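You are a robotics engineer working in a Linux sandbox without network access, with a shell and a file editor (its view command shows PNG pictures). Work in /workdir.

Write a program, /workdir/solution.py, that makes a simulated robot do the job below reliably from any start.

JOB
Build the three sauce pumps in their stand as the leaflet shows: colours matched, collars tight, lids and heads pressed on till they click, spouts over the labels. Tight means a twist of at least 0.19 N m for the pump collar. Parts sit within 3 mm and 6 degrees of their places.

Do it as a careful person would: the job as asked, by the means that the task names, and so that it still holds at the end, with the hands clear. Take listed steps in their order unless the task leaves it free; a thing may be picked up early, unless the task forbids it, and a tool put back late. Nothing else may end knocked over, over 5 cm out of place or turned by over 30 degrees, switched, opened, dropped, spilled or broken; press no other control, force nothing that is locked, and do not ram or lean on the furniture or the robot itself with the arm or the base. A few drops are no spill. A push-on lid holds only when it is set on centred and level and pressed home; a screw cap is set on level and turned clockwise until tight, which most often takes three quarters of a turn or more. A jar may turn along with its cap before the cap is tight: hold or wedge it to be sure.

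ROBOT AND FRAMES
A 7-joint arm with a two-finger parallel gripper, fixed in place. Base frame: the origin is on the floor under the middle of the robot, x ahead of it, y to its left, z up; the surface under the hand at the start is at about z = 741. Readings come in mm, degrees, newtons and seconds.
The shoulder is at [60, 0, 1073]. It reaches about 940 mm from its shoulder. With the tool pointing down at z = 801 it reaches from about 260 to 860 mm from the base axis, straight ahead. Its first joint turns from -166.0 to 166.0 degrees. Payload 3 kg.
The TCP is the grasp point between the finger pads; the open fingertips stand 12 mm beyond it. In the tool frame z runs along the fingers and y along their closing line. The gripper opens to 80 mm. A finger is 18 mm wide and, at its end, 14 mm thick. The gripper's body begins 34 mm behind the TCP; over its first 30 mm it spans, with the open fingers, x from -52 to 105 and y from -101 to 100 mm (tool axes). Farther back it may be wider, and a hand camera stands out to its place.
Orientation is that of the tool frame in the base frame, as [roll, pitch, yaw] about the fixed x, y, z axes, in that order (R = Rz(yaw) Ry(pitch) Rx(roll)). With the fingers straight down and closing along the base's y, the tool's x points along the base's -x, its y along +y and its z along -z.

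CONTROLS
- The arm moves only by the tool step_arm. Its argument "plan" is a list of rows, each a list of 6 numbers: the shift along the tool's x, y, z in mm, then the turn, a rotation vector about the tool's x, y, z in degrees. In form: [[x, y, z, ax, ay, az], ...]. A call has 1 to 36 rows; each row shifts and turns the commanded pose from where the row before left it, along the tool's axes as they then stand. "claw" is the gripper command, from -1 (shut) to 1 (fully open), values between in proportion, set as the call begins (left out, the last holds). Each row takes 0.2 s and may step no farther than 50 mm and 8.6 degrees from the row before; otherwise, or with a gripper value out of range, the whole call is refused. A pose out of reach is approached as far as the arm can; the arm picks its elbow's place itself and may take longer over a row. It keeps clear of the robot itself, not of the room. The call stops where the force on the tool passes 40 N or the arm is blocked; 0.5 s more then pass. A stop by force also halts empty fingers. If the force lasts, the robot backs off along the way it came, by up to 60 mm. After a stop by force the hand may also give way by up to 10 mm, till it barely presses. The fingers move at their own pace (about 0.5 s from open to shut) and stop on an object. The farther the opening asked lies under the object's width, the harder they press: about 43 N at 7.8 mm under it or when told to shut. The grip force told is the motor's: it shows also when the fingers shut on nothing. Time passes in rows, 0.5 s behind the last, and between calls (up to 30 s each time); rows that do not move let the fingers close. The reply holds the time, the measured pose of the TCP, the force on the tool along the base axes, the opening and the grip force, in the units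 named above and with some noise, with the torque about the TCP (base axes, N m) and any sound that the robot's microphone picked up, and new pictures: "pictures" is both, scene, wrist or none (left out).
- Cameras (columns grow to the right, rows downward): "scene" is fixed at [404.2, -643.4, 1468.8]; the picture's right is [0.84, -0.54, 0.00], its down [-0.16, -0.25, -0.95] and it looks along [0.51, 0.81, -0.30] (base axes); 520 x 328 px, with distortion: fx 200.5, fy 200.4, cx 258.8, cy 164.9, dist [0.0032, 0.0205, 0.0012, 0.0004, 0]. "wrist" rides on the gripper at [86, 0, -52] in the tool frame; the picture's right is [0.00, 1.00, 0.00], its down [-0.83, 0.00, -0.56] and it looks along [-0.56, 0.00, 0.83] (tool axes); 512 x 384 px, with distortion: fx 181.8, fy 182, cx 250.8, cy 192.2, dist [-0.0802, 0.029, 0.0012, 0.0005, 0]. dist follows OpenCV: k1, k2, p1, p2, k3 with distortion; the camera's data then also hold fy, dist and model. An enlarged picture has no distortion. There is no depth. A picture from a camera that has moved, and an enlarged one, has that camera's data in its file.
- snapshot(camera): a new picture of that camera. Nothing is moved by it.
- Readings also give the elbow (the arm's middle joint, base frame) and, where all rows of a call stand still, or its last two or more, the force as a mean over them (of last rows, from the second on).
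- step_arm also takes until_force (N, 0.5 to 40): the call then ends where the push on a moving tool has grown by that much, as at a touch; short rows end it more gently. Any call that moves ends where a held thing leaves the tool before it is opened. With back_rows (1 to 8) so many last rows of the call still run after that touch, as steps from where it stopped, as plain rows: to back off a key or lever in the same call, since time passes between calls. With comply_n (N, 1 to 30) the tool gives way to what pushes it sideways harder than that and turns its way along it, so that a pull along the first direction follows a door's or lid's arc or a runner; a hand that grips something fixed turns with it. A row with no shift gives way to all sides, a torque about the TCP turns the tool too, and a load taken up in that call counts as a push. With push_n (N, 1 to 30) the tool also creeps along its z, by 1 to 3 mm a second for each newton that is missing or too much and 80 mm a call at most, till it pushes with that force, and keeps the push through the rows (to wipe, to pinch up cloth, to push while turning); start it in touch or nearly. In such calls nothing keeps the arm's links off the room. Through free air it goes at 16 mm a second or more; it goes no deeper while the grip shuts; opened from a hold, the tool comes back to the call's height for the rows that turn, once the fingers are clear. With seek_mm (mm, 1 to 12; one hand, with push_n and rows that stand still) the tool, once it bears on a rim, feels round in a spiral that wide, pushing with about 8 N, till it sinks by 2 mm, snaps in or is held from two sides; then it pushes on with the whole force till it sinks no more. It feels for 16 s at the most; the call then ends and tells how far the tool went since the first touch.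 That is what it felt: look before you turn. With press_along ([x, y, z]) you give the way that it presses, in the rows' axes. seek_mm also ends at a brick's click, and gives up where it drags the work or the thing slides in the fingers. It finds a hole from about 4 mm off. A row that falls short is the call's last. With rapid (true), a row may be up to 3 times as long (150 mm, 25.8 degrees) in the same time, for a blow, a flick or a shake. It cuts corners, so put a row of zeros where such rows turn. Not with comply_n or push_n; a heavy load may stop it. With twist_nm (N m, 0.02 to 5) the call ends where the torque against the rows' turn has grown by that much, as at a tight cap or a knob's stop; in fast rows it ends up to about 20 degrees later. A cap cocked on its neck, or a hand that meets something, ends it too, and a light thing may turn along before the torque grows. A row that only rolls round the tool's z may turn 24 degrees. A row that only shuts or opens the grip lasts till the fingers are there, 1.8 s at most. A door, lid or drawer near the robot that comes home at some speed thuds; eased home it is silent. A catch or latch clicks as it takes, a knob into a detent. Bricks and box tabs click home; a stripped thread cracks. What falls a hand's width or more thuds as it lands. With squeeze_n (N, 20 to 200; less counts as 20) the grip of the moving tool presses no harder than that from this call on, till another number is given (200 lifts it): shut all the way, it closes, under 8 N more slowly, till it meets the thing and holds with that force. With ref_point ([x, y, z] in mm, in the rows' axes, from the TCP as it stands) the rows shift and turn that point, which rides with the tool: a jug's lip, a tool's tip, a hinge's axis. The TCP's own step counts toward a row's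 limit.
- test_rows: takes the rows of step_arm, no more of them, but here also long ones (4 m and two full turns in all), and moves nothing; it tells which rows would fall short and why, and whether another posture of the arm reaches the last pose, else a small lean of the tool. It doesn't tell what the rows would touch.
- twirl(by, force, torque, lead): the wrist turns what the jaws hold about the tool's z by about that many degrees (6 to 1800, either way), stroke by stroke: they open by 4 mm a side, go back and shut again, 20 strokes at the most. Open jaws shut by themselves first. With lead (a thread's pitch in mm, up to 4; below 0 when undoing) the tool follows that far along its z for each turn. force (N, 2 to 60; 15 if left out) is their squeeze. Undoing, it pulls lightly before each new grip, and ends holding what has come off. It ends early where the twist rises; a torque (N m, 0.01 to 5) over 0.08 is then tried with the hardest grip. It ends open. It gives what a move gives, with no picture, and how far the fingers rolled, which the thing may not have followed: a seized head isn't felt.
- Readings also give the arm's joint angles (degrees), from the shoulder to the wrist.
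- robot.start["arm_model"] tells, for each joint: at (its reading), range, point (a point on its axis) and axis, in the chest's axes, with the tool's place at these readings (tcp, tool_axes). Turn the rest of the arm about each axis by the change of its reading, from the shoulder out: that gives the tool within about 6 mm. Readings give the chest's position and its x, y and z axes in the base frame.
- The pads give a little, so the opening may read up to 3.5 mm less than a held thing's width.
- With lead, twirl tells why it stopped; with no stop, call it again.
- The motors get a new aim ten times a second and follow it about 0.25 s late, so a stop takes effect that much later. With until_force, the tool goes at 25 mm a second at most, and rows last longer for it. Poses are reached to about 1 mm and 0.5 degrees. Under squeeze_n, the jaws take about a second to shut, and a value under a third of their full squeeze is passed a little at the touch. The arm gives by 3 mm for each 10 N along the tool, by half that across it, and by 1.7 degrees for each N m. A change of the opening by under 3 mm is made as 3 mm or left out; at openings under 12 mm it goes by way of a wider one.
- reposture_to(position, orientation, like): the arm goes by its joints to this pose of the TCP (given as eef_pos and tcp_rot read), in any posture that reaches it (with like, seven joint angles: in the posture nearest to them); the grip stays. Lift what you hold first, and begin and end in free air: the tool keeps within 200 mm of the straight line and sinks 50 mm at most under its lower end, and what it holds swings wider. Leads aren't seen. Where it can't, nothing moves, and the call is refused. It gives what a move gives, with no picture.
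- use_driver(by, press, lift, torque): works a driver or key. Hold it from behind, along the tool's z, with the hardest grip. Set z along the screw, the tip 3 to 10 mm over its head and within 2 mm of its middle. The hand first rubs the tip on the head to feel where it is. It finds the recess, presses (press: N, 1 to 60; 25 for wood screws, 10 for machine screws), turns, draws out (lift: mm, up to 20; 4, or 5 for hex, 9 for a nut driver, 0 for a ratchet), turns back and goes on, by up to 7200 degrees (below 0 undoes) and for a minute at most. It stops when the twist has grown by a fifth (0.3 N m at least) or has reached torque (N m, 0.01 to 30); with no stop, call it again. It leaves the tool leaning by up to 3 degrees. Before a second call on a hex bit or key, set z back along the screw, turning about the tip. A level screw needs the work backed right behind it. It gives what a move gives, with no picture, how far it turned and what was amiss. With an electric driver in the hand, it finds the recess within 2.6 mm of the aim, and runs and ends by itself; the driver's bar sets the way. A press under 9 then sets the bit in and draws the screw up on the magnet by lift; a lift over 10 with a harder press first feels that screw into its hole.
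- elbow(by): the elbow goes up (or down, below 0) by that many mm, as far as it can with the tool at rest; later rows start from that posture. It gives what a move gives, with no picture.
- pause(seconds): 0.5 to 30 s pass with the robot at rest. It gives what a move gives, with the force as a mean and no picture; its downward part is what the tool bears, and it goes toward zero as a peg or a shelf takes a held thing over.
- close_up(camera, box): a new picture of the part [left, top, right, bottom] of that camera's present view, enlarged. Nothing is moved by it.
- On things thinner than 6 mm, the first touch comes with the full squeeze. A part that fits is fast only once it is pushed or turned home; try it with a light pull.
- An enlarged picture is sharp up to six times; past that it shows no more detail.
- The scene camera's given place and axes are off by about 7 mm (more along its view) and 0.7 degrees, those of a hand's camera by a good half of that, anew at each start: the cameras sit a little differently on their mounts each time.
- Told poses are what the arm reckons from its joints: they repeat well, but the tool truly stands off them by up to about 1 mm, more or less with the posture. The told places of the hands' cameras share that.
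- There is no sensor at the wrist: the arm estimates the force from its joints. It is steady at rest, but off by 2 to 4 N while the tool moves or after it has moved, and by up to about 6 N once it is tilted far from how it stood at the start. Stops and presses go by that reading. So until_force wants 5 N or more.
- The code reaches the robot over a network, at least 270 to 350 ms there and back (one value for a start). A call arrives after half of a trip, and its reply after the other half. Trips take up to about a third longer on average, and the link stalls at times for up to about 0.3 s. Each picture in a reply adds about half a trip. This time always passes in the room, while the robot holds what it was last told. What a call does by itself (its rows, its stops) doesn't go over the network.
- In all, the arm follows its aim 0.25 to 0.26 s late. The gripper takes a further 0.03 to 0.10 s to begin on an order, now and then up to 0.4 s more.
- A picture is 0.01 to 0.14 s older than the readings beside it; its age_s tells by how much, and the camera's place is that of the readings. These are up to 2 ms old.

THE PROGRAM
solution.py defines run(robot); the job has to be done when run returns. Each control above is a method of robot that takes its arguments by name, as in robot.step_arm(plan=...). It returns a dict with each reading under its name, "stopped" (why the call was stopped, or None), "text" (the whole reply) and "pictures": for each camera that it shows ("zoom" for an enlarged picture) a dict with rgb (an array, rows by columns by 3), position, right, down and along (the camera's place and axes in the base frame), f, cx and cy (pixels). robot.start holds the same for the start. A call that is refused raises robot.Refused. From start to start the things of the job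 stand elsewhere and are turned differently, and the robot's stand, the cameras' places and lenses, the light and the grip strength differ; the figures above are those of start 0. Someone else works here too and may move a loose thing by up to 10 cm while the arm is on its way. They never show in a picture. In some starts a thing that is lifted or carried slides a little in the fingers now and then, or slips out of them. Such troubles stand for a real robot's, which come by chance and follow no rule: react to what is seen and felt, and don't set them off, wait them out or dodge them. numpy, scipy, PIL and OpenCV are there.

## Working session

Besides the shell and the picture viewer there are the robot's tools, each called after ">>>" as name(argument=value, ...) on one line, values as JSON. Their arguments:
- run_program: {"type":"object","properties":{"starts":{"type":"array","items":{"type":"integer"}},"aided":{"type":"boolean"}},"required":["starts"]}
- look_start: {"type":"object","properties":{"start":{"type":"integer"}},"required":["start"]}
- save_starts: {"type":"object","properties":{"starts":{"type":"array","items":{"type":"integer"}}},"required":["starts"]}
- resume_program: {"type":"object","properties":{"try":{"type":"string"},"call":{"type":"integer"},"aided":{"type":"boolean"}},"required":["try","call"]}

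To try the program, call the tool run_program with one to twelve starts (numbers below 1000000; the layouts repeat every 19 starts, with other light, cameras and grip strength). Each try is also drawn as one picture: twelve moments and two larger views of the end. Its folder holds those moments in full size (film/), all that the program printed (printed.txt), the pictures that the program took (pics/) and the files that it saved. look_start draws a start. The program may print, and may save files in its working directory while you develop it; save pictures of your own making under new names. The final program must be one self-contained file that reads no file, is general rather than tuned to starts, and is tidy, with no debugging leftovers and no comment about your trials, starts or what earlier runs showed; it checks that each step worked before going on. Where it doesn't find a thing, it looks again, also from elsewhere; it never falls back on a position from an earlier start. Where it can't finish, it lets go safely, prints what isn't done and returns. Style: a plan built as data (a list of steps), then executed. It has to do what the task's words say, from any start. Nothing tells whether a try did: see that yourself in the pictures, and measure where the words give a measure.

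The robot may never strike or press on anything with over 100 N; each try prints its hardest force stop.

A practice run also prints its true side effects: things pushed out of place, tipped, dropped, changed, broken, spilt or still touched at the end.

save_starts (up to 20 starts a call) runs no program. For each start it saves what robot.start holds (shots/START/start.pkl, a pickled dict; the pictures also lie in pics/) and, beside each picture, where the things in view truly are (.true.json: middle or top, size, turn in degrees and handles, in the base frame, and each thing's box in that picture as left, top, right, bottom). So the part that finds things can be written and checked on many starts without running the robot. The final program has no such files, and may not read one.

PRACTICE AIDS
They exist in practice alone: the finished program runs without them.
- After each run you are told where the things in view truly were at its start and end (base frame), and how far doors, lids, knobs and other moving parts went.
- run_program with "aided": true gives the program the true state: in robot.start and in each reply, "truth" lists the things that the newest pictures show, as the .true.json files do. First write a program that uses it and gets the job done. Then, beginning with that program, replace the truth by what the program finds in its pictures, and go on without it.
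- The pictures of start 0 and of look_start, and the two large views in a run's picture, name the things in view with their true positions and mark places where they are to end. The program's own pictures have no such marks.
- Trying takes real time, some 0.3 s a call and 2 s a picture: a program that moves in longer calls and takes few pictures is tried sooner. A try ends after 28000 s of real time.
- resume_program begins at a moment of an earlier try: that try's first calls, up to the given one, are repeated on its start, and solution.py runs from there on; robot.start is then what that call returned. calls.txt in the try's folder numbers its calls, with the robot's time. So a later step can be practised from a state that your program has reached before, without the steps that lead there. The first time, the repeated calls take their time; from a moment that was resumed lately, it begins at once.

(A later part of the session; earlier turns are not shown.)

```bash
cd /workdir/dev; cat src/60_plan.py
```

```text
# ---------------------------------------------------------------- finding room

# For each kind of part: the height of its foot above the table when it is held over the pump for a look, when
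# it comes to the narrowest passage and when it is in; how far above its seat it may stop; what it goes onto.
Spec = namedtuple("Spec", "hover narrows seat slack onto")
SPECS = {
    "jar": Spec(72, 47, 6, 4, "stand"),
    "lid": Spec(129, 101, 95, 3.7, "jar"),
    "barrel": Spec(138, 67, 16, 12, "lid"),
    "plunger": Spec(147, 129, 72, 6, "barrel"),
    "collar": Spec(201, 134, 108, 10, "plunger"),
    "head": Spec(192, 165.5, 155, 9, "plunger"),
}
KINDS = list(SPECS)

# A place to grip a part, in its frame: the width there, the fingers' opening round it, the point between the pads,
# the axis along which they close, whether it is the same all round the part, and how far the fingers draw the
# part toward the base as they close.
Pinch = namedtuple("Pinch", "width opening point line round draw", defaults=[Y, True, 0])

# A standing part is taken by the first of its pinches; the others serve where it has fallen or is hard to get at.
PINCHES = {
    "jar": [Pinch(4, 28, (0, 35, 82)), *(Pinch(75, 80, (0, 0, height)) for height in (87, 47, 8)),
            Pinch(4, 80, (0, 36, 92), draw=32)],
    "lid": [Pinch(31, 48, (0, 0, 23.5)), Pinch(10, 28, (32, 0, 5), Z), Pinch(4, 28, (0, 39, 0))],
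    "barrel": [Pinch(31, 48, (0, 0, 111)), Pinch(23, 34, (0, 0, 78)), Pinch(12, 22, (0, 0, 25))],
    "plunger": [Pinch(12, 28, (0, 0, 75)), Pinch(12, 22, (0, 0, 46)), Pinch(16, 26, (0, 0, 12))],
    "collar": [Pinch(41, 56, (0, 0, 21)), Pinch(41, 52, (0, 0, 8)), Pinch(25, 36, (12, 0, 12.5), Z)],
    "head": [Pinch(29, 44, (0, 0, 15)), Pinch(29, 40, (0, 0, -2)), Pinch(75, 80, (0, -22.8, 12), Y, False),
             *(Pinch(8, 20, (0, -out, 13.5), line, False) for out in (30, 44) for line in (X, Z))],
}

# From how high, and at which tilts, a part may be let go on the table: first those from which it settles upright.
LETTING_GO = {
    "jar": (6, 0, 90, 106, 78, 180), "lid": (45, 0, 25, 50, 62, 70, 180), "barrel": (6, 90, 106, 78, 180, 0),
    "plunger": (6, 90, 106, 78, 0), "collar": (15, 0, 15, 30, 38, 90, 106, 118, 180),
    "head": (15, 0, 15, 30, 38, 90, 106, 118, 180),
}

# For what may have to be drawn nearer: beyond which distance from the shoulder, to which one, and where the
# fingertips bear on it, as a radius and a height. The stand is drawn by its rings, and only where that suffices
# with less than 5 cm.
Draw = namedtuple("Draw", "beyond goal radius height")
DRAWS = {"stand": Draw(790, 776, 26, 39), "lid": Draw(860, 825, 33, 8)}
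FARTHEST_STAND = 820

# A grasp lists, in the part's frame, the tool's poses and the part's own pose after them, and then how the
# closing pads move the part. One that costs under EASY is upright and roomy.
Grasp = namedtuple("Grasp", "cost pinch way swept squaring")
EASY = 10.5

# How far the hand is planned to lean from a part's axis, and how far it may lean at most.
FAIR_LEAN, MOST_LEAN = 53, 59

# The attitudes of the hand that are considered (the wrist's turn, pitch and roll), and its axes in each.
ATTITUDES = lattice(range(-100, 191, 10), range(-60, 61, 6), range(-42, 43, 6))
HAND_AXES = Rotation.from_euler("ZYX", ATTITUDES * [1, -1, 1], degrees=True).as_matrix()


def high_enough(part, point):
    """Whether fingers that hold a part at this point stay clear of its seat."""
    return point[2] > PINCHES[part.kind][0].point[2] - 7


def seat_turns(part):
    """The turns about its axis with which a part may sit in its seat."""
    return [pose(turn=angle * UP) for angle in range(0, 360, 360 if part.kind == "head" else 15)]


def lowest(tool, gap, points=np.zeros((0, 3))):
    """The height of the lowest point of the hand and of these points in it."""
    return min(tool[2, 3] + (hand_boxes(gap) * tool[2, :3]).min(1).sum(1).min(),
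               apply(tool, points)[:, 2].min(initial=np.inf))


def steep(tool):
    """Whether the hand points down steeply enough to work."""
    return tilt_of(tool) > 180 - MOST_LEAN


def resting(part, turn, spin=0):
    """The pose of a part that is spun about its axis, turned so and touches the table, its middle over the origin."""
    turned = pose(turn=turn) @ pose(turn=spin * UP)
    points = apply(turned, part.points)
    return pose((*-points.mean(0)[:2], -points[:, 2].min())) @ turned


def squared(tool, point, line):
    """How a part moves when the pads close on it at this point, across its faces that this line pierces."""
    closing = tool[:3, Y]
    return (pose(closing * ((tool[:3, 3] - point) @ closing))
            @ turned_about(point, leaning(line * np.sign(line @ closing), closing)))


def pinched_at(part, pinch, tool):
    """The points and lines, in the base frame, at which the tool, turned so, can take this pinch."""
    spins = [0]
    if pinch.round:
        spin = bearing(tool[:3, Y if pinch.line == Y else X] @ part.pose[:3, :3]) - 90
        spins = [spin, spin + 180] if any(pinch.point[:2]) else [spin]
    for frame in (part.pose @ pose(turn=spin * UP) for spin in spins):
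        yield apply(frame, pinch.point), frame[:3, pinch.line]


def past_spout(head, tool, yaw):
    """Holds of a head with the tool so. A spout that is in a finger's way is first swept aside by it,
    the finger high enough not to get under it."""
    spout = wrap(bearing(-head.pose[:, 1]) - yaw)
    if not 37 < abs(spout) < 143:
        yield 6 * (abs(spout) > 162) + 2 * (20 < abs(spout) < 150), [tool], head.pose
        return
    for side, swept in () if head.fallen() else ((1, 30), (-1, 150)):
        slope, slant = side / np.tan(np.radians(abs(spout))), np.sin(np.radians(abs(spout)))
        start = min(22 * slope, 37 * slope) - 4.2 / slant - 12.5
        lean = side * tool[:3, 2] @ heading(yaw)
        way = [pose(side * shift * heading(yaw) + 6 * (lean > 0.35) * UP) @ tool for shift in (start - 8 * abs(lean), 21)]
        yield 12 + 30 * max(0, lean), way + [tool], head.pose @ pose(turn=(np.sign(spout) * swept - spout) * UP)


class Planner:
    """Chooses grasps and ways that keep the hand clear of everything else. It avoids the poses of grasps that
    have failed, and the shunned places, where putting something down has failed."""

    def __init__(self, arm, scene):
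        self.arm, self.scene, self.failed, self.shunned = arm, scene, [], []

    def ceiling(self):
        """A height above everything that stands on the table."""
        tops = [part.shell()[:, 2].max() for part in self.scene.others(self.arm.held, self.scene.leaflet)]
        return max([self.scene.table + 120, *tops]) + 14

    def clearance(self, tools, gap, obstacles):
        """The least distance of the hand and the arm's wrist from these points at these poses, up to 25."""
        room, boxes = 25.0, hand_boxes(gap)
        for tool in tools:
            back = inverse(tool)
            local, inward = apply(back, obstacles), heading(bearing(apply(back, self.arm.shoulder)))
            wrist = local[local[:, 2] < -130] - 88 * inward + 207 * UP
            wrist = np.maximum(np.hypot(wrist @ inward, wrist[:, 2]) - 52,
                               np.abs(wrist @ [-inward[1], inward[0], 0] - 36) - 94)
            local = local[(np.abs(local - [25, 0, -130]) < [110, 130, 170]).all(1)]
            room = min(wrist.min(initial=room), box_distance(boxes[:, 0], boxes[:, 1], local[:, None]).min(initial=room))
        return room

    def seat(self, kind, sauce):
        """Where a part of this kind belongs in this sauce's pump."""
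        return self.scene.stand.pose @ pose((RING_PITCH * (SAUCES.index(sauce) - 1), 0, SPECS[kind].seat))

    def sits(self, part, sauce):
        """Whether a part stands in its seat, level and low enough."""
        offset = (part.pose - self.seat(part.kind, sauce))[:3, 3]
        return length(offset[:2]) < 8 and offset[2] < (10 if part.kind == "collar" else 2.5) and tilt_of(part.pose) < 5

    def attitudes(self, part, pinch, direct):
        """Attitudes of the hand that suit a pinch, as rows of cost, yaw, pitch and roll. For a fallen part,
        those are cheaper from which it can be turned farther toward upright."""
        across, rank = pinch.round and pinch.line == Y, PINCHES[part.kind].index(pinch)
        away, guide = bearing(part.centre() - self.arm.shoulder), Z if across else pinch.line
        if part.fallen() or not across:
            away += (bearing(part.pose[:, guide]) - away + 5) % 10 - 5
        axes = (pose(turn=-away * UP) @ part.pose)[:3, :3].T @ HAND_AXES
        slant, skew = np.degrees(np.arccos(np.clip([axes[:, Z, Z], np.abs(axes[:, guide, Y])], -1, 1)))
        swing, skew = np.abs(bearing(axes[:, Z, [Z, X]].T)), 90 - skew if across else skew
        wrist, pitch, roll = ATTITUDES.T
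        lean, by_wall = np.abs(pitch) + np.abs(roll), part.kind == "jar" and pinch.width < 5
        if part.fallen():
            cost = 0.3 * lean + 0.7 * skew + 0.5 * (slant - 25) * (slant > FAIR_LEAN) + 2 * rank + 6 * by_wall
            usable = (skew < (4 if pinch.opening == 80 else 12.5)) & (roll % 12 == 0)
        else:
            cost = lean + 5 * (lean > 0) + 0.7 * skew * (not by_wall) + (40 + rank) * (rank > 0)
            usable = swing < 4 if by_wall else (skew < 12.5) & (swing < 43)
        usable &= slant < (FAIR_LEAN if direct else 181)
        return np.c_[cost + np.abs(wrist) / 40, away + wrist, pitch, roll][usable].tolist()

    def fitted_round(self, part, pinch, tool):
        """The tool, which stands at a pinch, drawn back till it is clear of the table and of the part itself;
        None if the pads would then miss the part."""
        point, tip = tool[:3, 3], tool[2, 3] - np.abs(tool[2, :3]) @ [9, pinch.opening / 2 + 14, 12]
        if pinch is PINCHES[part.kind][0] and not part.fallen():
            floor = part.pose[2, 3] + {"lid": 11.5, "barrel": 99}.get(part.kind, 2)
            inward = unit((part.centre() - point) * [1, 1, 0])
            if part.kind == "jar" and tool[:3, Z] @ inward < -0.07:
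                return None
            return raised(tool, max(0, floor - tip))
        tool, boxes = raised(tool, max(0, self.scene.table + 1.5 - tip)), hand_boxes(pinch.opening)
        while np.abs(apply(inverse(tool), point)).max() < 9:
            points = apply(inverse(tool), part.shell())
            if not any(((points > low - 0.7) & (points < high + 0.7)).all(1).any() for low, high in boxes):
                return tool
            tool = pose(1.5 * unit(UP - tool[:3, Z])) @ tool
        return None

    def holds(self, part, direct):
        """Ways to take a part, cheapest first, each as its attitude's cost and a grasp in the base frame;
        if direct, only those with which it may be put in."""
        pinches = [pinch for pinch in PINCHES[part.kind] if not direct or pinch.round and high_enough(part, pinch.point)]
        options = [(attitude, pinch) for pinch in pinches for attitude in self.attitudes(part, pinch, direct)]
        for (cost, *angles), pinch in sorted(options):
            for point, line in pinched_at(part, pinch, aimed((0, 0, 0), *angles)):
                tool = aimed(point, *angles)
                tool[:3, 3] += tool[:3, Y] * pinch.draw * np.sign(tool[:3, Y] @ (self.arm.shoulder - point))
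                if not self.arm.reaches(raised(tool, 5)) or lowest(tool, pinch.opening) < self.scene.table - 12:
                    continue
                tool = self.fitted_round(part, pinch, tool)
                if tool is None:
                    continue
                ways = past_spout(part, tool, angles[0]) if pinch is PINCHES["head"][0] else [(0, [tool], part.pose)]
                for extra, way, swept in ways:
                    yield cost, Grasp(cost + extra, pinch, way, swept, squared(tool, point, line))

    def outlook(self, part, stage):
        """The things round a part once so many kinds of parts are in the stand."""
        kinds = KINDS[:stage]
        things = [thing for thing in self.scene.others(part) if thing.kind not in kinds or thing.pump]
        return things + [Thing(kind, sauce, self.seat(kind, sauce)) for kind in kinds for sauce in SAUCES
                         if not self.scene.fitted(kind, sauce)]

    def grasp(self, part, seat=None, limit=np.inf, stage=0, least_room=4.0):
        """The cheapest grasp of a part under a limit, or None; with a seat, one that can put it in there."""
        obstacles, back, best = self.scene.cloud(self.outlook(part, stage), part.centre(), 360), inverse(part.pose), None
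        for least, (cost, pinch, way, swept, squaring) in self.holds(part, seat is not None):
            if least >= limit:
                break
            if lowest(way[-1], pinch.opening) < self.scene.table + 0.5:
                continue
            cost += 0.5 * max(0, *(232 - self.arm.stretch(raised(tool, lift)) for tool in way for lift in (0, 50, 100)))
            cost += 8 * sum(length((tool - way[0])[:3].T * [[60], [60], [60], [1]]).max() < 15 for tool in self.failed)
            wanted = max(least_room, 20 - np.sqrt(10 * max(0, limit - cost)))
            if cost >= limit or self.clearance(way, pinch.opening, obstacles[::19]) < wanted:
                continue
            end = squaring @ swept
            offset = inverse(end) @ way[-1]
            if seat is not None and not any(self.way_in(part, seat @ turn @ offset) for turn in seat_turns(part)):
                continue
            close = [*way, way[0] @ pose(-38 * UP), raised(way[-1], 32)]
            above = [self.arm.within_reach(raised(way[-1], 90)), self.vantage(way[0])]
            room, stays = self.clearance(close + above, pinch.opening, obstacles), shift_between(part.pose, end, part) < 6
            if room >= wanted and all(map(self.arm.reaches, close)) and (stays or room_round(part, end, obstacles) > 4):
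                limit = cost + 0.1 * max(0, 20 - room) ** 2
                best = Grasp(limit, pinch, [back @ tool for tool in way], back @ swept, inverse(swept) @ end)
                self.room = room  #DBG
        return best

    def best_grasp(self, part, seat):
        """A good grasp that can put the part in; else a fair one to move it; else any at all, however narrow."""
        return self.grasp(part, seat, 50) or self.grasp(part, limit=80) or self.grasp(part, least_room=0.5)

    def blocker(self, part):
        """A loose neighbour that has to be moved before this part can be gripped, or None."""
        near = [other for other in self.scene.others(part) if other.kind in ("jar", "lid", "collar", "head") and not other.pump]
        near = sorted(near, key=lambda other: room_round(part, part.pose, other.shell()) + length(other.centre() - part.centre()))
        poses, blocker = [other.pose for other in near], None
        for other in [None, *near[:3]]:
            if other:
                other.pose = None
            if self.grasp(part, least_room=2):
                blocker = other
                break
        for other, at in zip(near, poses):
            other.pose = at
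        return blocker

    def trouble(self, part, stage, direct=True):
        """The cost of gripping a part at a stage: so as to put it in directly, or in any way."""
        seat = self.seat(part.kind, part.sauce or SAUCES[1]) if direct else None
        grasp = part.pose is not None and self.grasp(part, seat, 80, stage)
        return grasp.cost if grasp else 200 - stage

    def gain_by_waiting(self, part):
        """How much easier a part is to grip once the others of its kind are in the stand."""
        turn = KINDS.index(part.kind)
        return self.trouble(part, turn) - self.trouble(part, turn + 1)

    def stage_to_move(self, part):
        """The stage before which a part is best set aside, if the pumps would hem it in; else None."""
        turn = KINDS.index(part.kind)
        in_turn = self.trouble(part, turn)
        if in_turn < 20 or part.kind not in ("collar", "head"):
            return None
        cost, stage = min((self.trouble(part, stage, False) - stage, stage) for stage in range(turn + 1))
        return stage if cost < in_turn - 20 else None

    def spots(self, part, grip):
        """Poses in which a part held like this can be let go on the table, each with the pose that it then takes."""
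        scene, gap = self.scene, self.arm.loose_gap()
        hinge = unit(grip[Y if abs(grip[Y, Z]) < 0.7 else X, :3] * [1, 1, 0])
        places = scene.whole_table(25).reshape(-1, 3)
        distance = length((places - self.arm.shoulder)[:, :2])
        places = places[scene.on_table(places, 60) & (distance > 380) & (distance < 740)]
        taken = np.vstack([scene.cloud(scene.others(part), scene.stand.centre(), 2000), *self.shunned])
        room = cKDTree(taken[:, :2]).query(places[:, :2])[0]
        scores = (room > 50) * (np.minimum(room, 130) - 0.03 * length(places - scene.stand.centre()))
        fall, *tilts = LETTING_GO[part.kind]
        tilts = dict.fromkeys(wrap(side * tilt) for tilt in tilts for side in (1, -1))
        for tilt, place in itertools.product(tilts, places[peaks(places, scores, 50, 20)]):
            held, quarters = resting(part, tilt * hinge), int(tilt / 75)
            lift = max(0, 1 - lowest(held @ inverse(grip), gap))
            if lift > fall or not steep(held @ inverse(grip)):
                continue
            obstacles = scene.cloud(scene.others(part), place, 360)
            rest = settled(part, resting(part, 90 * quarters * hinge, quarters % 2 * (bearing(hinge) % 180 - 90)), 0)
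            held, frames = raised(held, lift), [pose(place, angle * UP) for angle in range(0, 360, 20)]
            for frame in sorted(frames, key=lambda frame: abs(self.arm.polar(frame @ held @ inverse(grip))[3])):
                tools = [raised(frame @ held @ inverse(grip), height) for height in (0, 60, 120)]
                if (all(map(self.arm.reaches, tools)) and room_round(part, frame @ rest, obstacles) > 15
                        and self.clearance(tools, gap, obstacles) > 12):
                    yield frame @ held, frame @ rest

    def free_spot(self, part, grip, seat):
        """The first of the spots from which the part can be put in with ease, else the one where it is gripped best."""
        held, best, least = part.pose, None, np.inf
        for spot in itertools.islice(self.spots(part, grip), 150):
            part.pose = spot[1]
            grasp = self.grasp(part, limit=least)
            if part.fallen():
                easy = grasp and grasp.cost < EASY + 15 and high_enough(part, grasp.pinch.point)
            else:
                easy = all(self.grasp(part, seat, EASY, stage) for stage in (0, len(KINDS)))
            part.pose = held
            if easy:
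                return spot
            if grasp:
                best, least = spot, grasp.cost - 1
        if not best:
            raise Setback(f"there is no room to put the {part} down")
        return best

    def drawing(self, thing, sauce):
        """The pose of the tool whose shut fingers bear on a thing that is too far out, and the shift that draws it
        within easy reach; None if there is no need or no way."""
        foot = thing.pose if thing.kind == "lid" else raised(self.seat("jar", sauce), -SPECS["jar"].seat)
        draw, (distance, away) = DRAWS[thing.kind], self.arm.polar(foot)[:2]
        if distance < draw.beyond or thing.fallen():
            return None
        obstacles, options = self.scene.cloud(self.scene.others(thing), thing.centre(), 450), []
        for aside, lean in itertools.product(range(-30, 31, 15) if thing.kind == "lid" else [0], range(12, 49, 6)):
            outward, span = heading(away + aside), (distance - draw.goal) / np.cos(np.radians(aside))
            tool = aimed(foot[:3, 3] - draw.radius * outward + draw.height * UP, away + 180, -lean) @ pose((9, 0, -12))
            shifts = [pose(-share * span * outward) for share in (0, 0.5, 1)]
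            if self.arm.reaches(raised(tool, -6)):
                room = min(self.clearance([shift @ tool for shift in shifts], 0, obstacles),
                           *(room_round(thing, shift @ thing.pose, obstacles) for shift in shifts))
                options.append((room - 0.2 * abs(aside) - 0.1 * lean, (tool, shifts[-1])))
        return best_of(options)[1]

    def vantage(self, tool):
        """The pose from which the hand comes in to this one, above everything."""
        rise = max(40.0, self.ceiling() - lowest(tool, 60))
        return self.arm.within_reach(tool @ pose(rise / min(tool[2, 2], -0.6) * UP))

    def way_in(self, part, tool):
        """This pose of the tool, which has a part in its seat, and the one over it; None if the arm can't take them."""
        tools = [tool, raised(tool, SPECS[part.kind].hover - SPECS[part.kind].seat)]
        return tools if steep(tool) and all(map(self.arm.reaches, tools)) else None

    def deliveries(self, part, grip, seat, turns=None):
        """The turns of the seat with which a part that is held like this can be put in, the best first."""
        obstacles = self.scene.cloud([thing for thing in self.scene.others(part)
                                      if not thing.pump or length((thing.pose - seat)[:2, 3]) > 15], seat[:3, 3], 400)
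        options = []
        for turn in turns or seat_turns(part):
            tools = self.way_in(part, seat @ turn @ inverse(grip))
            if tools and high_enough(part, inverse(grip)[:, 3]):
                room, wrist = self.clearance(tools, self.arm.loose_gap(), obstacles), self.arm.polar(tools[0])[3]
                cost = 0.1 * max(0, 20 - room) ** 2 + abs(wrist) / 28 + abs(wrist - self.arm.polar(self.arm.aim)[3]) / 40
                options += [(cost, turn)] * bool(room > 2)
        return [turn for _, turn in sorted(options, key=lambda option: option[0])]

    def route(self, goal):
        """Poses that lead to the goal: straight up, round the base above everything, and straight down."""
        arm, held, ceiling = self.arm, self.arm.held, self.ceiling()
        load = apply(arm.grip, held.points[::3]) if held else np.zeros((0, 3))
        start, end = arm.polar(arm.aim), arm.polar(goal)
        board = self.scene.leaflet
        obstacles = np.zeros((0, 3)) if board.pose is None else apply(board.pose, board.points[::5])
        count = int(max(length((goal - arm.aim)[:3, 3]) / 42, abs((end - start)[[1, 3]].sum()) / 7.5,
                        length(turn_of(inverse(arm.aim) @ goal)) / 7.5)) + 1
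        routes = []
        for inward in (0, 60, 120, 200):
            poses = []
            for share in np.linspace(0, 1, count + 1 + inward // 30):
                place = start + share * (end - start)
                place[0] -= min(inward * abs(np.sin(np.pi * share)) ** 0.5, max(0, place[0] - 400))
                tool = arm.from_polar(*place)
                poses.append(arm.within_reach(raised(tool, max(0, ceiling - lowest(tool, arm.gap, load)))))
            room = self.clearance(poses, arm.gap, obstacles)
            if held:
                room = min(room, *(room_round(held, tool @ arm.grip, obstacles) for tool in poses))
            routes.append((room - inward / 100, poses + [goal]))
            if room > 20:
                break
        return best_of(routes)[1]
```

```bash
cd /workdir/dev; cat src/80_build.py
```

```text
# ---------------------------------------------------------------- building

# Shifts, along and across the camera's view, that are tried where a part stops short of its seat.
NUDGES = [(0, 0), (1, 0), (-1, 0), (0, 1), (0, -1), (2, 0), (-2, 0), (1.3, 1.3), (1.3, -1.3), (-1.3, -1.3),
          (-1.3, 1.3), (3, 0), (-3, 0)]
SNAPPING, LOOSE = ("lid", "head"), ("jar", "barrel", "plunger")
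TIGHT = 0.27  # N m; the 0.19 asked for, and a margin for the noise of the readings


class Builder:
    """The actions of which the plan is made."""

    def __init__(self, robot):
        self.arm, self.scene = Arm(robot), Scene()
        self.planner = Planner(self.arm, self.scene)
        self.scout = Scout(self.arm, self.scene, self.planner)

    def approach(self, part, seat):
        """Brings the open hand close over a part, following it if it has been moved; gives the grasp,
        which counts as failed till the part is in the hand."""
        arm, scout, planner = self.arm, self.scout, self.planner
        for _ in range(5):
            if part.pose is None:
                scout.search(part)
            planned, grasp = part.pose, planner.best_grasp(part, seat)
            if not grasp:
                part.lose()
                raise Setback(f"there is no room to grip the {part}")
            log("grasp", grasp.cost, planner.room, len(grasp.way), self.arm.polar(planned @ grasp.way[0]))  #DBG
            planner.failed.append(planned @ grasp.way[0])
            scout.travel(planner.vantage(planned @ grasp.way[0]), claw=1)
            if scout.refresh() or not scout.confirm(part) or shift_between(planned, part.pose, part) > 6:
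                continue
            near = grasp.way[0] @ pose(-38 * UP)
            if grasp.cost < EASY:
                arm.move(part.pose @ near, stride=25)
            elif arm.feel(part.pose @ near):
                raise Setback(f"something is in the way to the {part}")
            if scout.confirm(part) and shift_between(planned, part.pose, part) < 20:
                arm.move(part.pose @ near, claw=claw_for(grasp.pinch.opening))
                return grasp
            arm.move(planner.vantage(planned @ grasp.way[0]), stride=25)
        raise Setback(f"the {part} doesn't stay in place")

    def sweep_spout(self, head, swept, through, tool):
        """Sweeps a head's spout aside with a finger and centres the hand on the head, which shifts by that."""
        arm = self.arm
        if arm.feel(through):
            raise Setback("the spout can't be swept aside")
        along, head.pose = unit((through - tool)[:3, 3] * [1, 1, 0]), swept
        arm.move(pose(6 * along) @ tool, stride=5)
        guesses = [pose(shift * along) @ swept @ pose(turn=spin * UP) for shift in (0, 6, 12) for spin in (-8, 0, 8)]
        quality, head.pose = self.scene.rate(head, [arm.close_up(head.shell(), 30)], guesses)[0]
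        log("swept", quality, (head.pose - swept)[:3, 3], turn_of(inverse(swept) @ head.pose))  #DBG
        if quality < FAIR:
            head.lose()
            raise Setback(f"the {head} has tipped")
        arm.feel(pose((head.pose - swept)[:3, 3]) @ tool)

    def pick(self, part, seat=None):
        """Takes a part up; with a seat, if possible so that it can be put in there."""
        arm, grasp = self.arm, self.approach(part, seat)
        pinch, way = grasp.pinch, [part.pose @ offset for offset in grasp.way]
        if arm.feel(way[0], stride=4):
            short = (arm.aim - way[0])[2, 3]
            log("touch at pick", short)  #DBG
            if short > 3:
                raise Setback(f"a finger met something at the {part}")
            way = [raised(tool, max(short, 0) + 1.5) for tool in way]
            arm.move(way[0])
        if len(way) > 1:
            self.sweep_spout(part, part.pose @ grasp.swept, *way[1:])
        arm.shut(gently=part.fallen() or pinch is not PINCHES[part.kind][0])
        log("closed", arm.gap, arm.force)  #DBG
        if not arm.holds_something() or abs(arm.gap - pinch.width) > 4.5:
            arm.set_gap(pinch.opening)
            arm.move(arm.aim @ pose(-38 * UP), stride=10)
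            raise Setback(f"the fingers missed the {part}")
        arm.held, arm.grip = part, inverse(arm.tool) @ part.pose @ grasp.squaring
        arm.move(raised(arm.aim, 32), stride=10)
        if not self.scout.measure_grip(arm.close_up(part.shell(), 25)):
            self.set_down(40)
            part.lose()
            raise Setback(f"the {part} sits oddly in the hand")
        self.planner.failed.clear()

    def release(self):
        """Eases off, opens the fingers and draws them clear."""
        arm = self.arm
        arm.ease()
        back, arm.held = arm.aim @ pose(-35 * arm.held.fallen() * UP), None
        arm.set_gap(arm.loose_gap())
        arm.follow([back, raised(back, 29), arm.within_reach(raised(back, 43))], stride=15)
        arm.settle(0.3)

    def set_down(self, depth):
        """Lowers the held part till it touches or the hand is close over the table, and lets it go."""
        arm = self.arm
        arm.feel(raised(arm.aim, -min(depth, lowest(arm.aim, arm.loose_gap()) - self.scene.table - 1)), stride=2.5)
        self.release()

    def set_aside(self, part, sauce):
        """Moves a part to a free spot where it can be gripped well."""
        arm, planner = self.arm, self.planner
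        if not arm.held:
            self.pick(part)
        spot, rest = planner.free_spot(part, arm.grip, planner.seat(part.kind, sauce))
        log("spot", spot[:3, 3], tilt_of(spot), arm.polar(spot @ inverse(arm.grip)))  #DBG
        planner.shunned.append(spot[:3, 3])
        over = raised(spot, 30)
        self.scout.travel(arm.within_reach(raised(over, 100) @ inverse(arm.grip)))
        if arm.feel(over @ inverse(arm.grip)):
            raise Setback(f"something is in the way of putting the {part} down")
        planner.shunned.pop()
        if self.scout.measure_grip(arm.close_up(part.shell(), 25)) and shift_between(over, part.pose, part) < 20:
            arm.feel(over @ inverse(arm.grip))
        dropped = part.fallen()
        self.set_down(40)
        part.pose = rest
        if dropped:
            part.lose()
        if dropped or not self.scout.confirm(part):
            self.scout.search(part)

    def axis_at(self, kind, sauce, height):
        """An upright pose, turned as the stand is, on the axis of this pump's part at its top."""
        target = raised(self.planner.seat("jar", sauce), height - SPECS["jar"].seat)
        if kind != "stand":
            base = self.scene.fitted(kind, sauce)
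            target[:2, 3] = apply(base.pose, 2 * base.middle * UP)[:2]
        return target

    def line_up(self, part, sauce):
        """Holds the part over its pump and measures both; gives the tool's offset from the part's goal,
        or None where it can't be put in as it is held."""
        arm, spec, seat = self.arm, SPECS[part.kind], self.planner.seat(part.kind, sauce)
        turns = self.planner.deliveries(part, arm.grip, seat)
        if not turns:
            return None
        self.scout.travel(self.axis_at(spec.onto, sauce, spec.hover) @ turns[0] @ inverse(arm.grip))
        for _ in range(3):
            mouth = lattice([-42, 42], [-42, 42], [min(spec.hover - 25, 105)])
            view = arm.close_up(np.vstack([part.shell(), apply(self.axis_at(spec.onto, sauce, 0), mouth)]))
            if not self.scout.measure_grip(view):
                return None
            if not self.scout.measure_pump(sauce, view):
                raise Setback(f"the {spec.onto} is not where it was")
            snap("hover", view)  #DBG
            hover = self.axis_at(spec.onto, sauce, spec.hover) @ turns[0]
            if shift_between(hover, part.pose, part) < 3:
                break
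            if not self.planner.deliveries(part, arm.grip, seat, turns[:1]):
                return None
            arm.move(hover @ inverse(arm.grip))
        return turns[0] @ inverse(arm.grip)

    def lower(self, goal, slack):
        """Lowers the held part and tells whether the tool gets to the goal, or to within slack above it;
        where it stops sooner, it feels round for the opening."""
        arm = self.arm
        along = heading(bearing(-goal[:, 0]))
        for ahead, aside in NUDGES:
            shifted = pose(ahead * along + aside * np.cross(UP, along)) @ goal
            if length((arm.aim - shifted)[:2, 3]) > 0.1:
                arm.feel(raised(shifted, (arm.aim - shifted)[2, 3]))
            touched = arm.feel(shifted, stride=3)
            log("lower", ahead, aside, touched, (arm.tool - shifted)[:3, 3], arm.force)  #DBG
            if not touched or arm.clicked or (arm.tool - goal)[2, 3] < slack:
                return True
            arm.move(raised(arm.aim, max(0, (arm.tool - arm.aim)[2, 3]) + 3))
        return False

    def press(self, goal):
        """Presses the held part on till it clicks."""
        arm = self.arm
        for force in (22, 30, 35):
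            if not arm.clicked:
                arm.ease()
                arm.feel(raised(goal, -26), force, 1.5)
                log("press", force, (arm.tool - goal)[:3, 3], arm.force, arm.clicked)  #DBG
        if not arm.clicked:
            raise Setback(f"the {arm.held} doesn't click")

    def insert(self, part, sauce, offset):
        """Lowers a lined-up part into its seat and lets it go there. A collar that is over its plunger stays
        there in any case, as its thread may have caught."""
        spec = SPECS[part.kind]
        self.arm.clicked = False
        self.arm.creep(self.axis_at(spec.onto, sauce, spec.narrows + 3) @ offset)
        if part.kind == "collar" and not self.lower(self.axis_at("plunger", sauce, spec.narrows - 4) @ offset, 2):
            raise Setback("the collar doesn't go over the plunger")
        seat = self.axis_at("barrel" if part.kind == "collar" else spec.onto, sauce, spec.seat)
        if not self.lower(raised(seat, -5) @ offset, spec.slack + 5) and part.kind != "collar":
            raise Setback(f"the {part} doesn't go in")
        if part.kind in SNAPPING:
            self.press(seat @ offset)
        self.release()
        part.pose = raised(seat, 6 * (part.kind == "collar"))
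        if part.kind in LOOSE and not self.scout.seated(part, sauce):
            raise Setback(f"the {part} doesn't sit right")

    def draw_near(self, thing, sauce):
        """Draws a lid, or the stand by this sauce's ring, within easy reach with the shut fingers."""
        arm, scene = self.arm, self.scene
        for _ in range(3):
            drawing = self.planner.drawing(thing, sauce)
            if not drawing:
                return
            tool, shift = drawing
            for part in scene.others(thing):
                if part.kind in KINDS and not part.pump and room_round(thing, shift @ thing.pose, part.shell()) < 10:
                    self.set_aside(part, part.sauce or sauce)
            self.scout.travel(self.planner.vantage(raised(tool, 30)), claw=-1)
            arm.move(raised(tool, 30), stride=25)
            if arm.feel(raised(tool, -4), stride=3):
                arm.follow([raised(arm.aim, -1.5)])
            log("draw", (arm.tool - tool)[:3, 3], arm.force, arm.polar(tool), shift[:3, 3])  #DBG
            arm.feel(shift @ arm.aim, force=25)
            log("drawn", (arm.tool - tool)[:3, 3], arm.force)  #DBG
            arm.move(raised(arm.aim, 30), stride=10)
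            if not scene.find([thing], [self.scout.look_at(thing.centre())], scene.grid(thing.centre(), (125, 125))):
                raise Setback(f"the {thing} is not where it was drawn")
            log("now", thing.quality, arm.polar(thing.pose)[:2], thing.pose[:3, 3], bearing(thing.pose[:, 0]))  #DBG

    def make_room(self, part, sauce):
        """Finds a part if it is lost, brings it within reach and moves the neighbours that keep the fingers from it."""
        for _ in range(3):
            if part.pose is None and not self.arm.held:
                self.scout.search(part)
            if part.kind in DRAWS and not self.arm.held:
                self.draw_near(part, sauce)
            other = self.arm.held or self.planner.blocker(part)
            if other in (None, part):
                return
            log("PRINT blocker", other)  #DBG
            self.set_aside(other, other.sauce or sauce)

    def install(self, part, sauce):
        """Puts a part into its pump, unless it has slipped into its seat already."""
        self.make_room(part, sauce)
        if not self.arm.held and (part.kind in SNAPPING or not self.planner.sits(part, sauce)):
            self.pick(part, self.planner.seat(part.kind, sauce))
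        if self.arm.held:
            offset = self.line_up(part, sauce)
            if offset is None:
                self.set_aside(part, sauce)
                raise Setback(f"the {part} needs a new grip")
            self.insert(part, sauce, offset)
        part.pump = sauce

    def turn(self, part, height, angles, push=0):
        """Grips a built-in part at this height and turns it clockwise by these angles; gives the twist that it took."""
        arm, pinch = self.arm, PINCHES[part.kind][0]
        if arm.feel(aimed(apply(part.pose, height * UP), bearing(-arm.aim[:, 0]))):
            raise Setback(f"a finger met something at the {part}")
        arm.set_gap(0)
        log("closed", arm.gap)  #DBG
        twist = arm.twist(angles, push) if abs(arm.gap - pinch.width) < 4.5 else 0
        arm.ease()
        arm.set_gap(pinch.opening)
        arm.move(raised(arm.aim, 25), stride=15)
        return twist

    def hover_over(self, part, sauce, yaw):
        """Brings the open hand over a built-in part and measures its pump from there."""
        arm, tool = self.arm, aimed(apply(part.pose, 55 * UP), yaw)
        if length((arm.aim - tool)[:2, 3]) < 6 and tilt_of(arm.aim) > 178:
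            arm.roll(arm.polar(arm.aim)[3] - arm.polar(tool)[3])
            arm.straighten()
        else:
            self.scout.travel(tool, claw=claw_for(PINCHES[part.kind][0].opening))
        if not self.scout.measure_pump(sauce, arm.close_up(np.vstack([part.shell(), self.scene.fitted("lid", sauce).shell()]))):
            raise Setback(f"the {sauce} pump is not where it was")

    def thread_left(self, collar, sauce, wrist):
        """Looks at a collar from above, with the wrist turned so, and tells how many mm it has yet to go down."""
        self.hover_over(collar, sauce, bearing(collar.centre() - self.arm.shoulder) + wrist)
        return (collar.pose - self.scene.fitted("lid", sauce).pose)[2, 3] - SPECS["collar"].seat + SPECS["lid"].seat

    def tighten(self, collar, sauce):
        """Runs a collar down, then twists it tight while bearing down hard, so that the stand holds the jar back."""
        for _ in range(4):
            quarters = max(1, int(np.ceil((self.thread_left(collar, sauce, 185) + 0.3) / THREAD_PITCH * 4)))
            self.turn(collar, 27, [92] * min(quarters, 3), 12)
            if quarters < 4:
                break
        for push in (27, 29, 31):
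            if self.thread_left(collar, sauce, 20) < 2 and self.turn(collar, 27, [8] * 12, push) > TIGHT:
                return
        raise Setback("the collar doesn't get tight")

    def aim_spout(self, head, sauce):
        """Looks whether a spout is over its label, and turns the head till it is."""
        for _ in range(4):
            self.hover_over(head, sauce, bearing(head.pose[:, 1]))
            error = self.scout.spout_error(head)
            if abs(error) < 2.5:
                return
            self.hover_over(head, sauce, bearing(head.pose[:, 1]))
            self.turn(head, PINCHES["head"][0].point[Z], [error])
            head.pose = head.pose @ pose(turn=-error * UP)
        raise Setback("the spout doesn't stay over its label")

    def recover(self):
        """After a setback, draws the hand up and clear."""
        arm = self.arm
        arm.ease()
        arm.aim = arm.tool
        load = apply(arm.grip, arm.held.points) if arm.held else np.zeros((0, 3))
        clear = raised(arm.aim, max(5, self.planner.ceiling() - lowest(arm.tool, arm.gap, load)))
        arm.follow([raised(arm.aim, 5), arm.within_reach(clear)], stride=12)
        arm.settle(1.0)
        if arm.held and not arm.holds_something():
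            arm.held.lose()
            arm.held = None


# ---------------------------------------------------------------- the plan

Step = namedtuple("Step", "action part sauce")
TRIES = 6


def make_plan(planner):
    """The leaflet's steps in its order, each for all three pumps; a part that the pumps would hem in is moved first."""
    stand, parts, plan = planner.scene.stand, planner.scene.parts, []
    distances = {sauce: planner.arm.polar(planner.seat("jar", sauce))[0] for sauce in SAUCES}
    if max(distances.values()) > DRAWS["stand"].beyond and distances[SAUCES[1]] < FARTHEST_STAND:
        plan += [Step("draw_near", stand, sauce) for sauce in sorted(SAUCES[::2], key=distances.get, reverse=True)]
    early = [(planner.stage_to_move(part), part) for part in parts]
    for stage, kind in enumerate(KINDS):
        plan += [Step("set_aside", part, part.sauce or SAUCES[1]) for when, part in early if when == stage]
        batch = sorted((part for part in parts if part.kind == kind), key=planner.gain_by_waiting)
        for part, sauce in zip(batch, SAUCES):
            plan += [Step("install", part, part.sauce or sauce)] + [Step("tighten", part, sauce)] * (kind == "collar")
    return plan + [Step("aim_spout", part, part.sauce) for part in parts if part.kind == "head"]


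def needed(steps):
    """Those of the steps that the leaflet asks for."""
    return [step for step in steps if step.action not in ("set_aside", "draw_near")]


def attempt(builder, action, *arguments):
    """Runs an action, again after each setback; tells whether it worked."""
    for _ in range(TRIES):
        try:
            action(*arguments)
            return True
        except (Setback, builder.arm.robot.Refused) as setback:
            print(f"Setback: {setback}")
            builder.recover()
    return False


def execute(builder, plan):
    """Takes the steps in their order and gives those that aren't done. A step that fails is taken up again after
    the others of its kind, which may have been in its way; till it works, its pump isn't built any further."""
    left = list(plan)
    for _, steps in itertools.groupby(plan, key=lambda step: step.part.kind):
        for step in 2 * list(steps):
            if step not in left or any(earlier.sauce == step.sauce for earlier in needed(left[:left.index(step)])):
                continue
            log("STEP", *step)  #DBG
            if attempt(builder, getattr(builder, step.action), step.part, step.sauce):
                left.remove(step)
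            if builder.arm.held and not attempt(builder, builder.set_aside, builder.arm.held, step.sauce):
                return needed(left)
    return needed(left)


def run(robot):
    builder = Builder(robot)
    if not attempt(builder, builder.scout.survey):
        print("Not done: no pump is built, as the stand wasn't found.")
        return
    undone = execute(builder, make_plan(builder.planner))
    if builder.arm.held:
        attempt(builder, builder.set_down, 300)
    builder.recover()
    for step in undone:
        print(f"Not done: {step.action} of the {step.sauce} {step.part.kind}")
    if not undone:
        print("The three pumps are built.")
```

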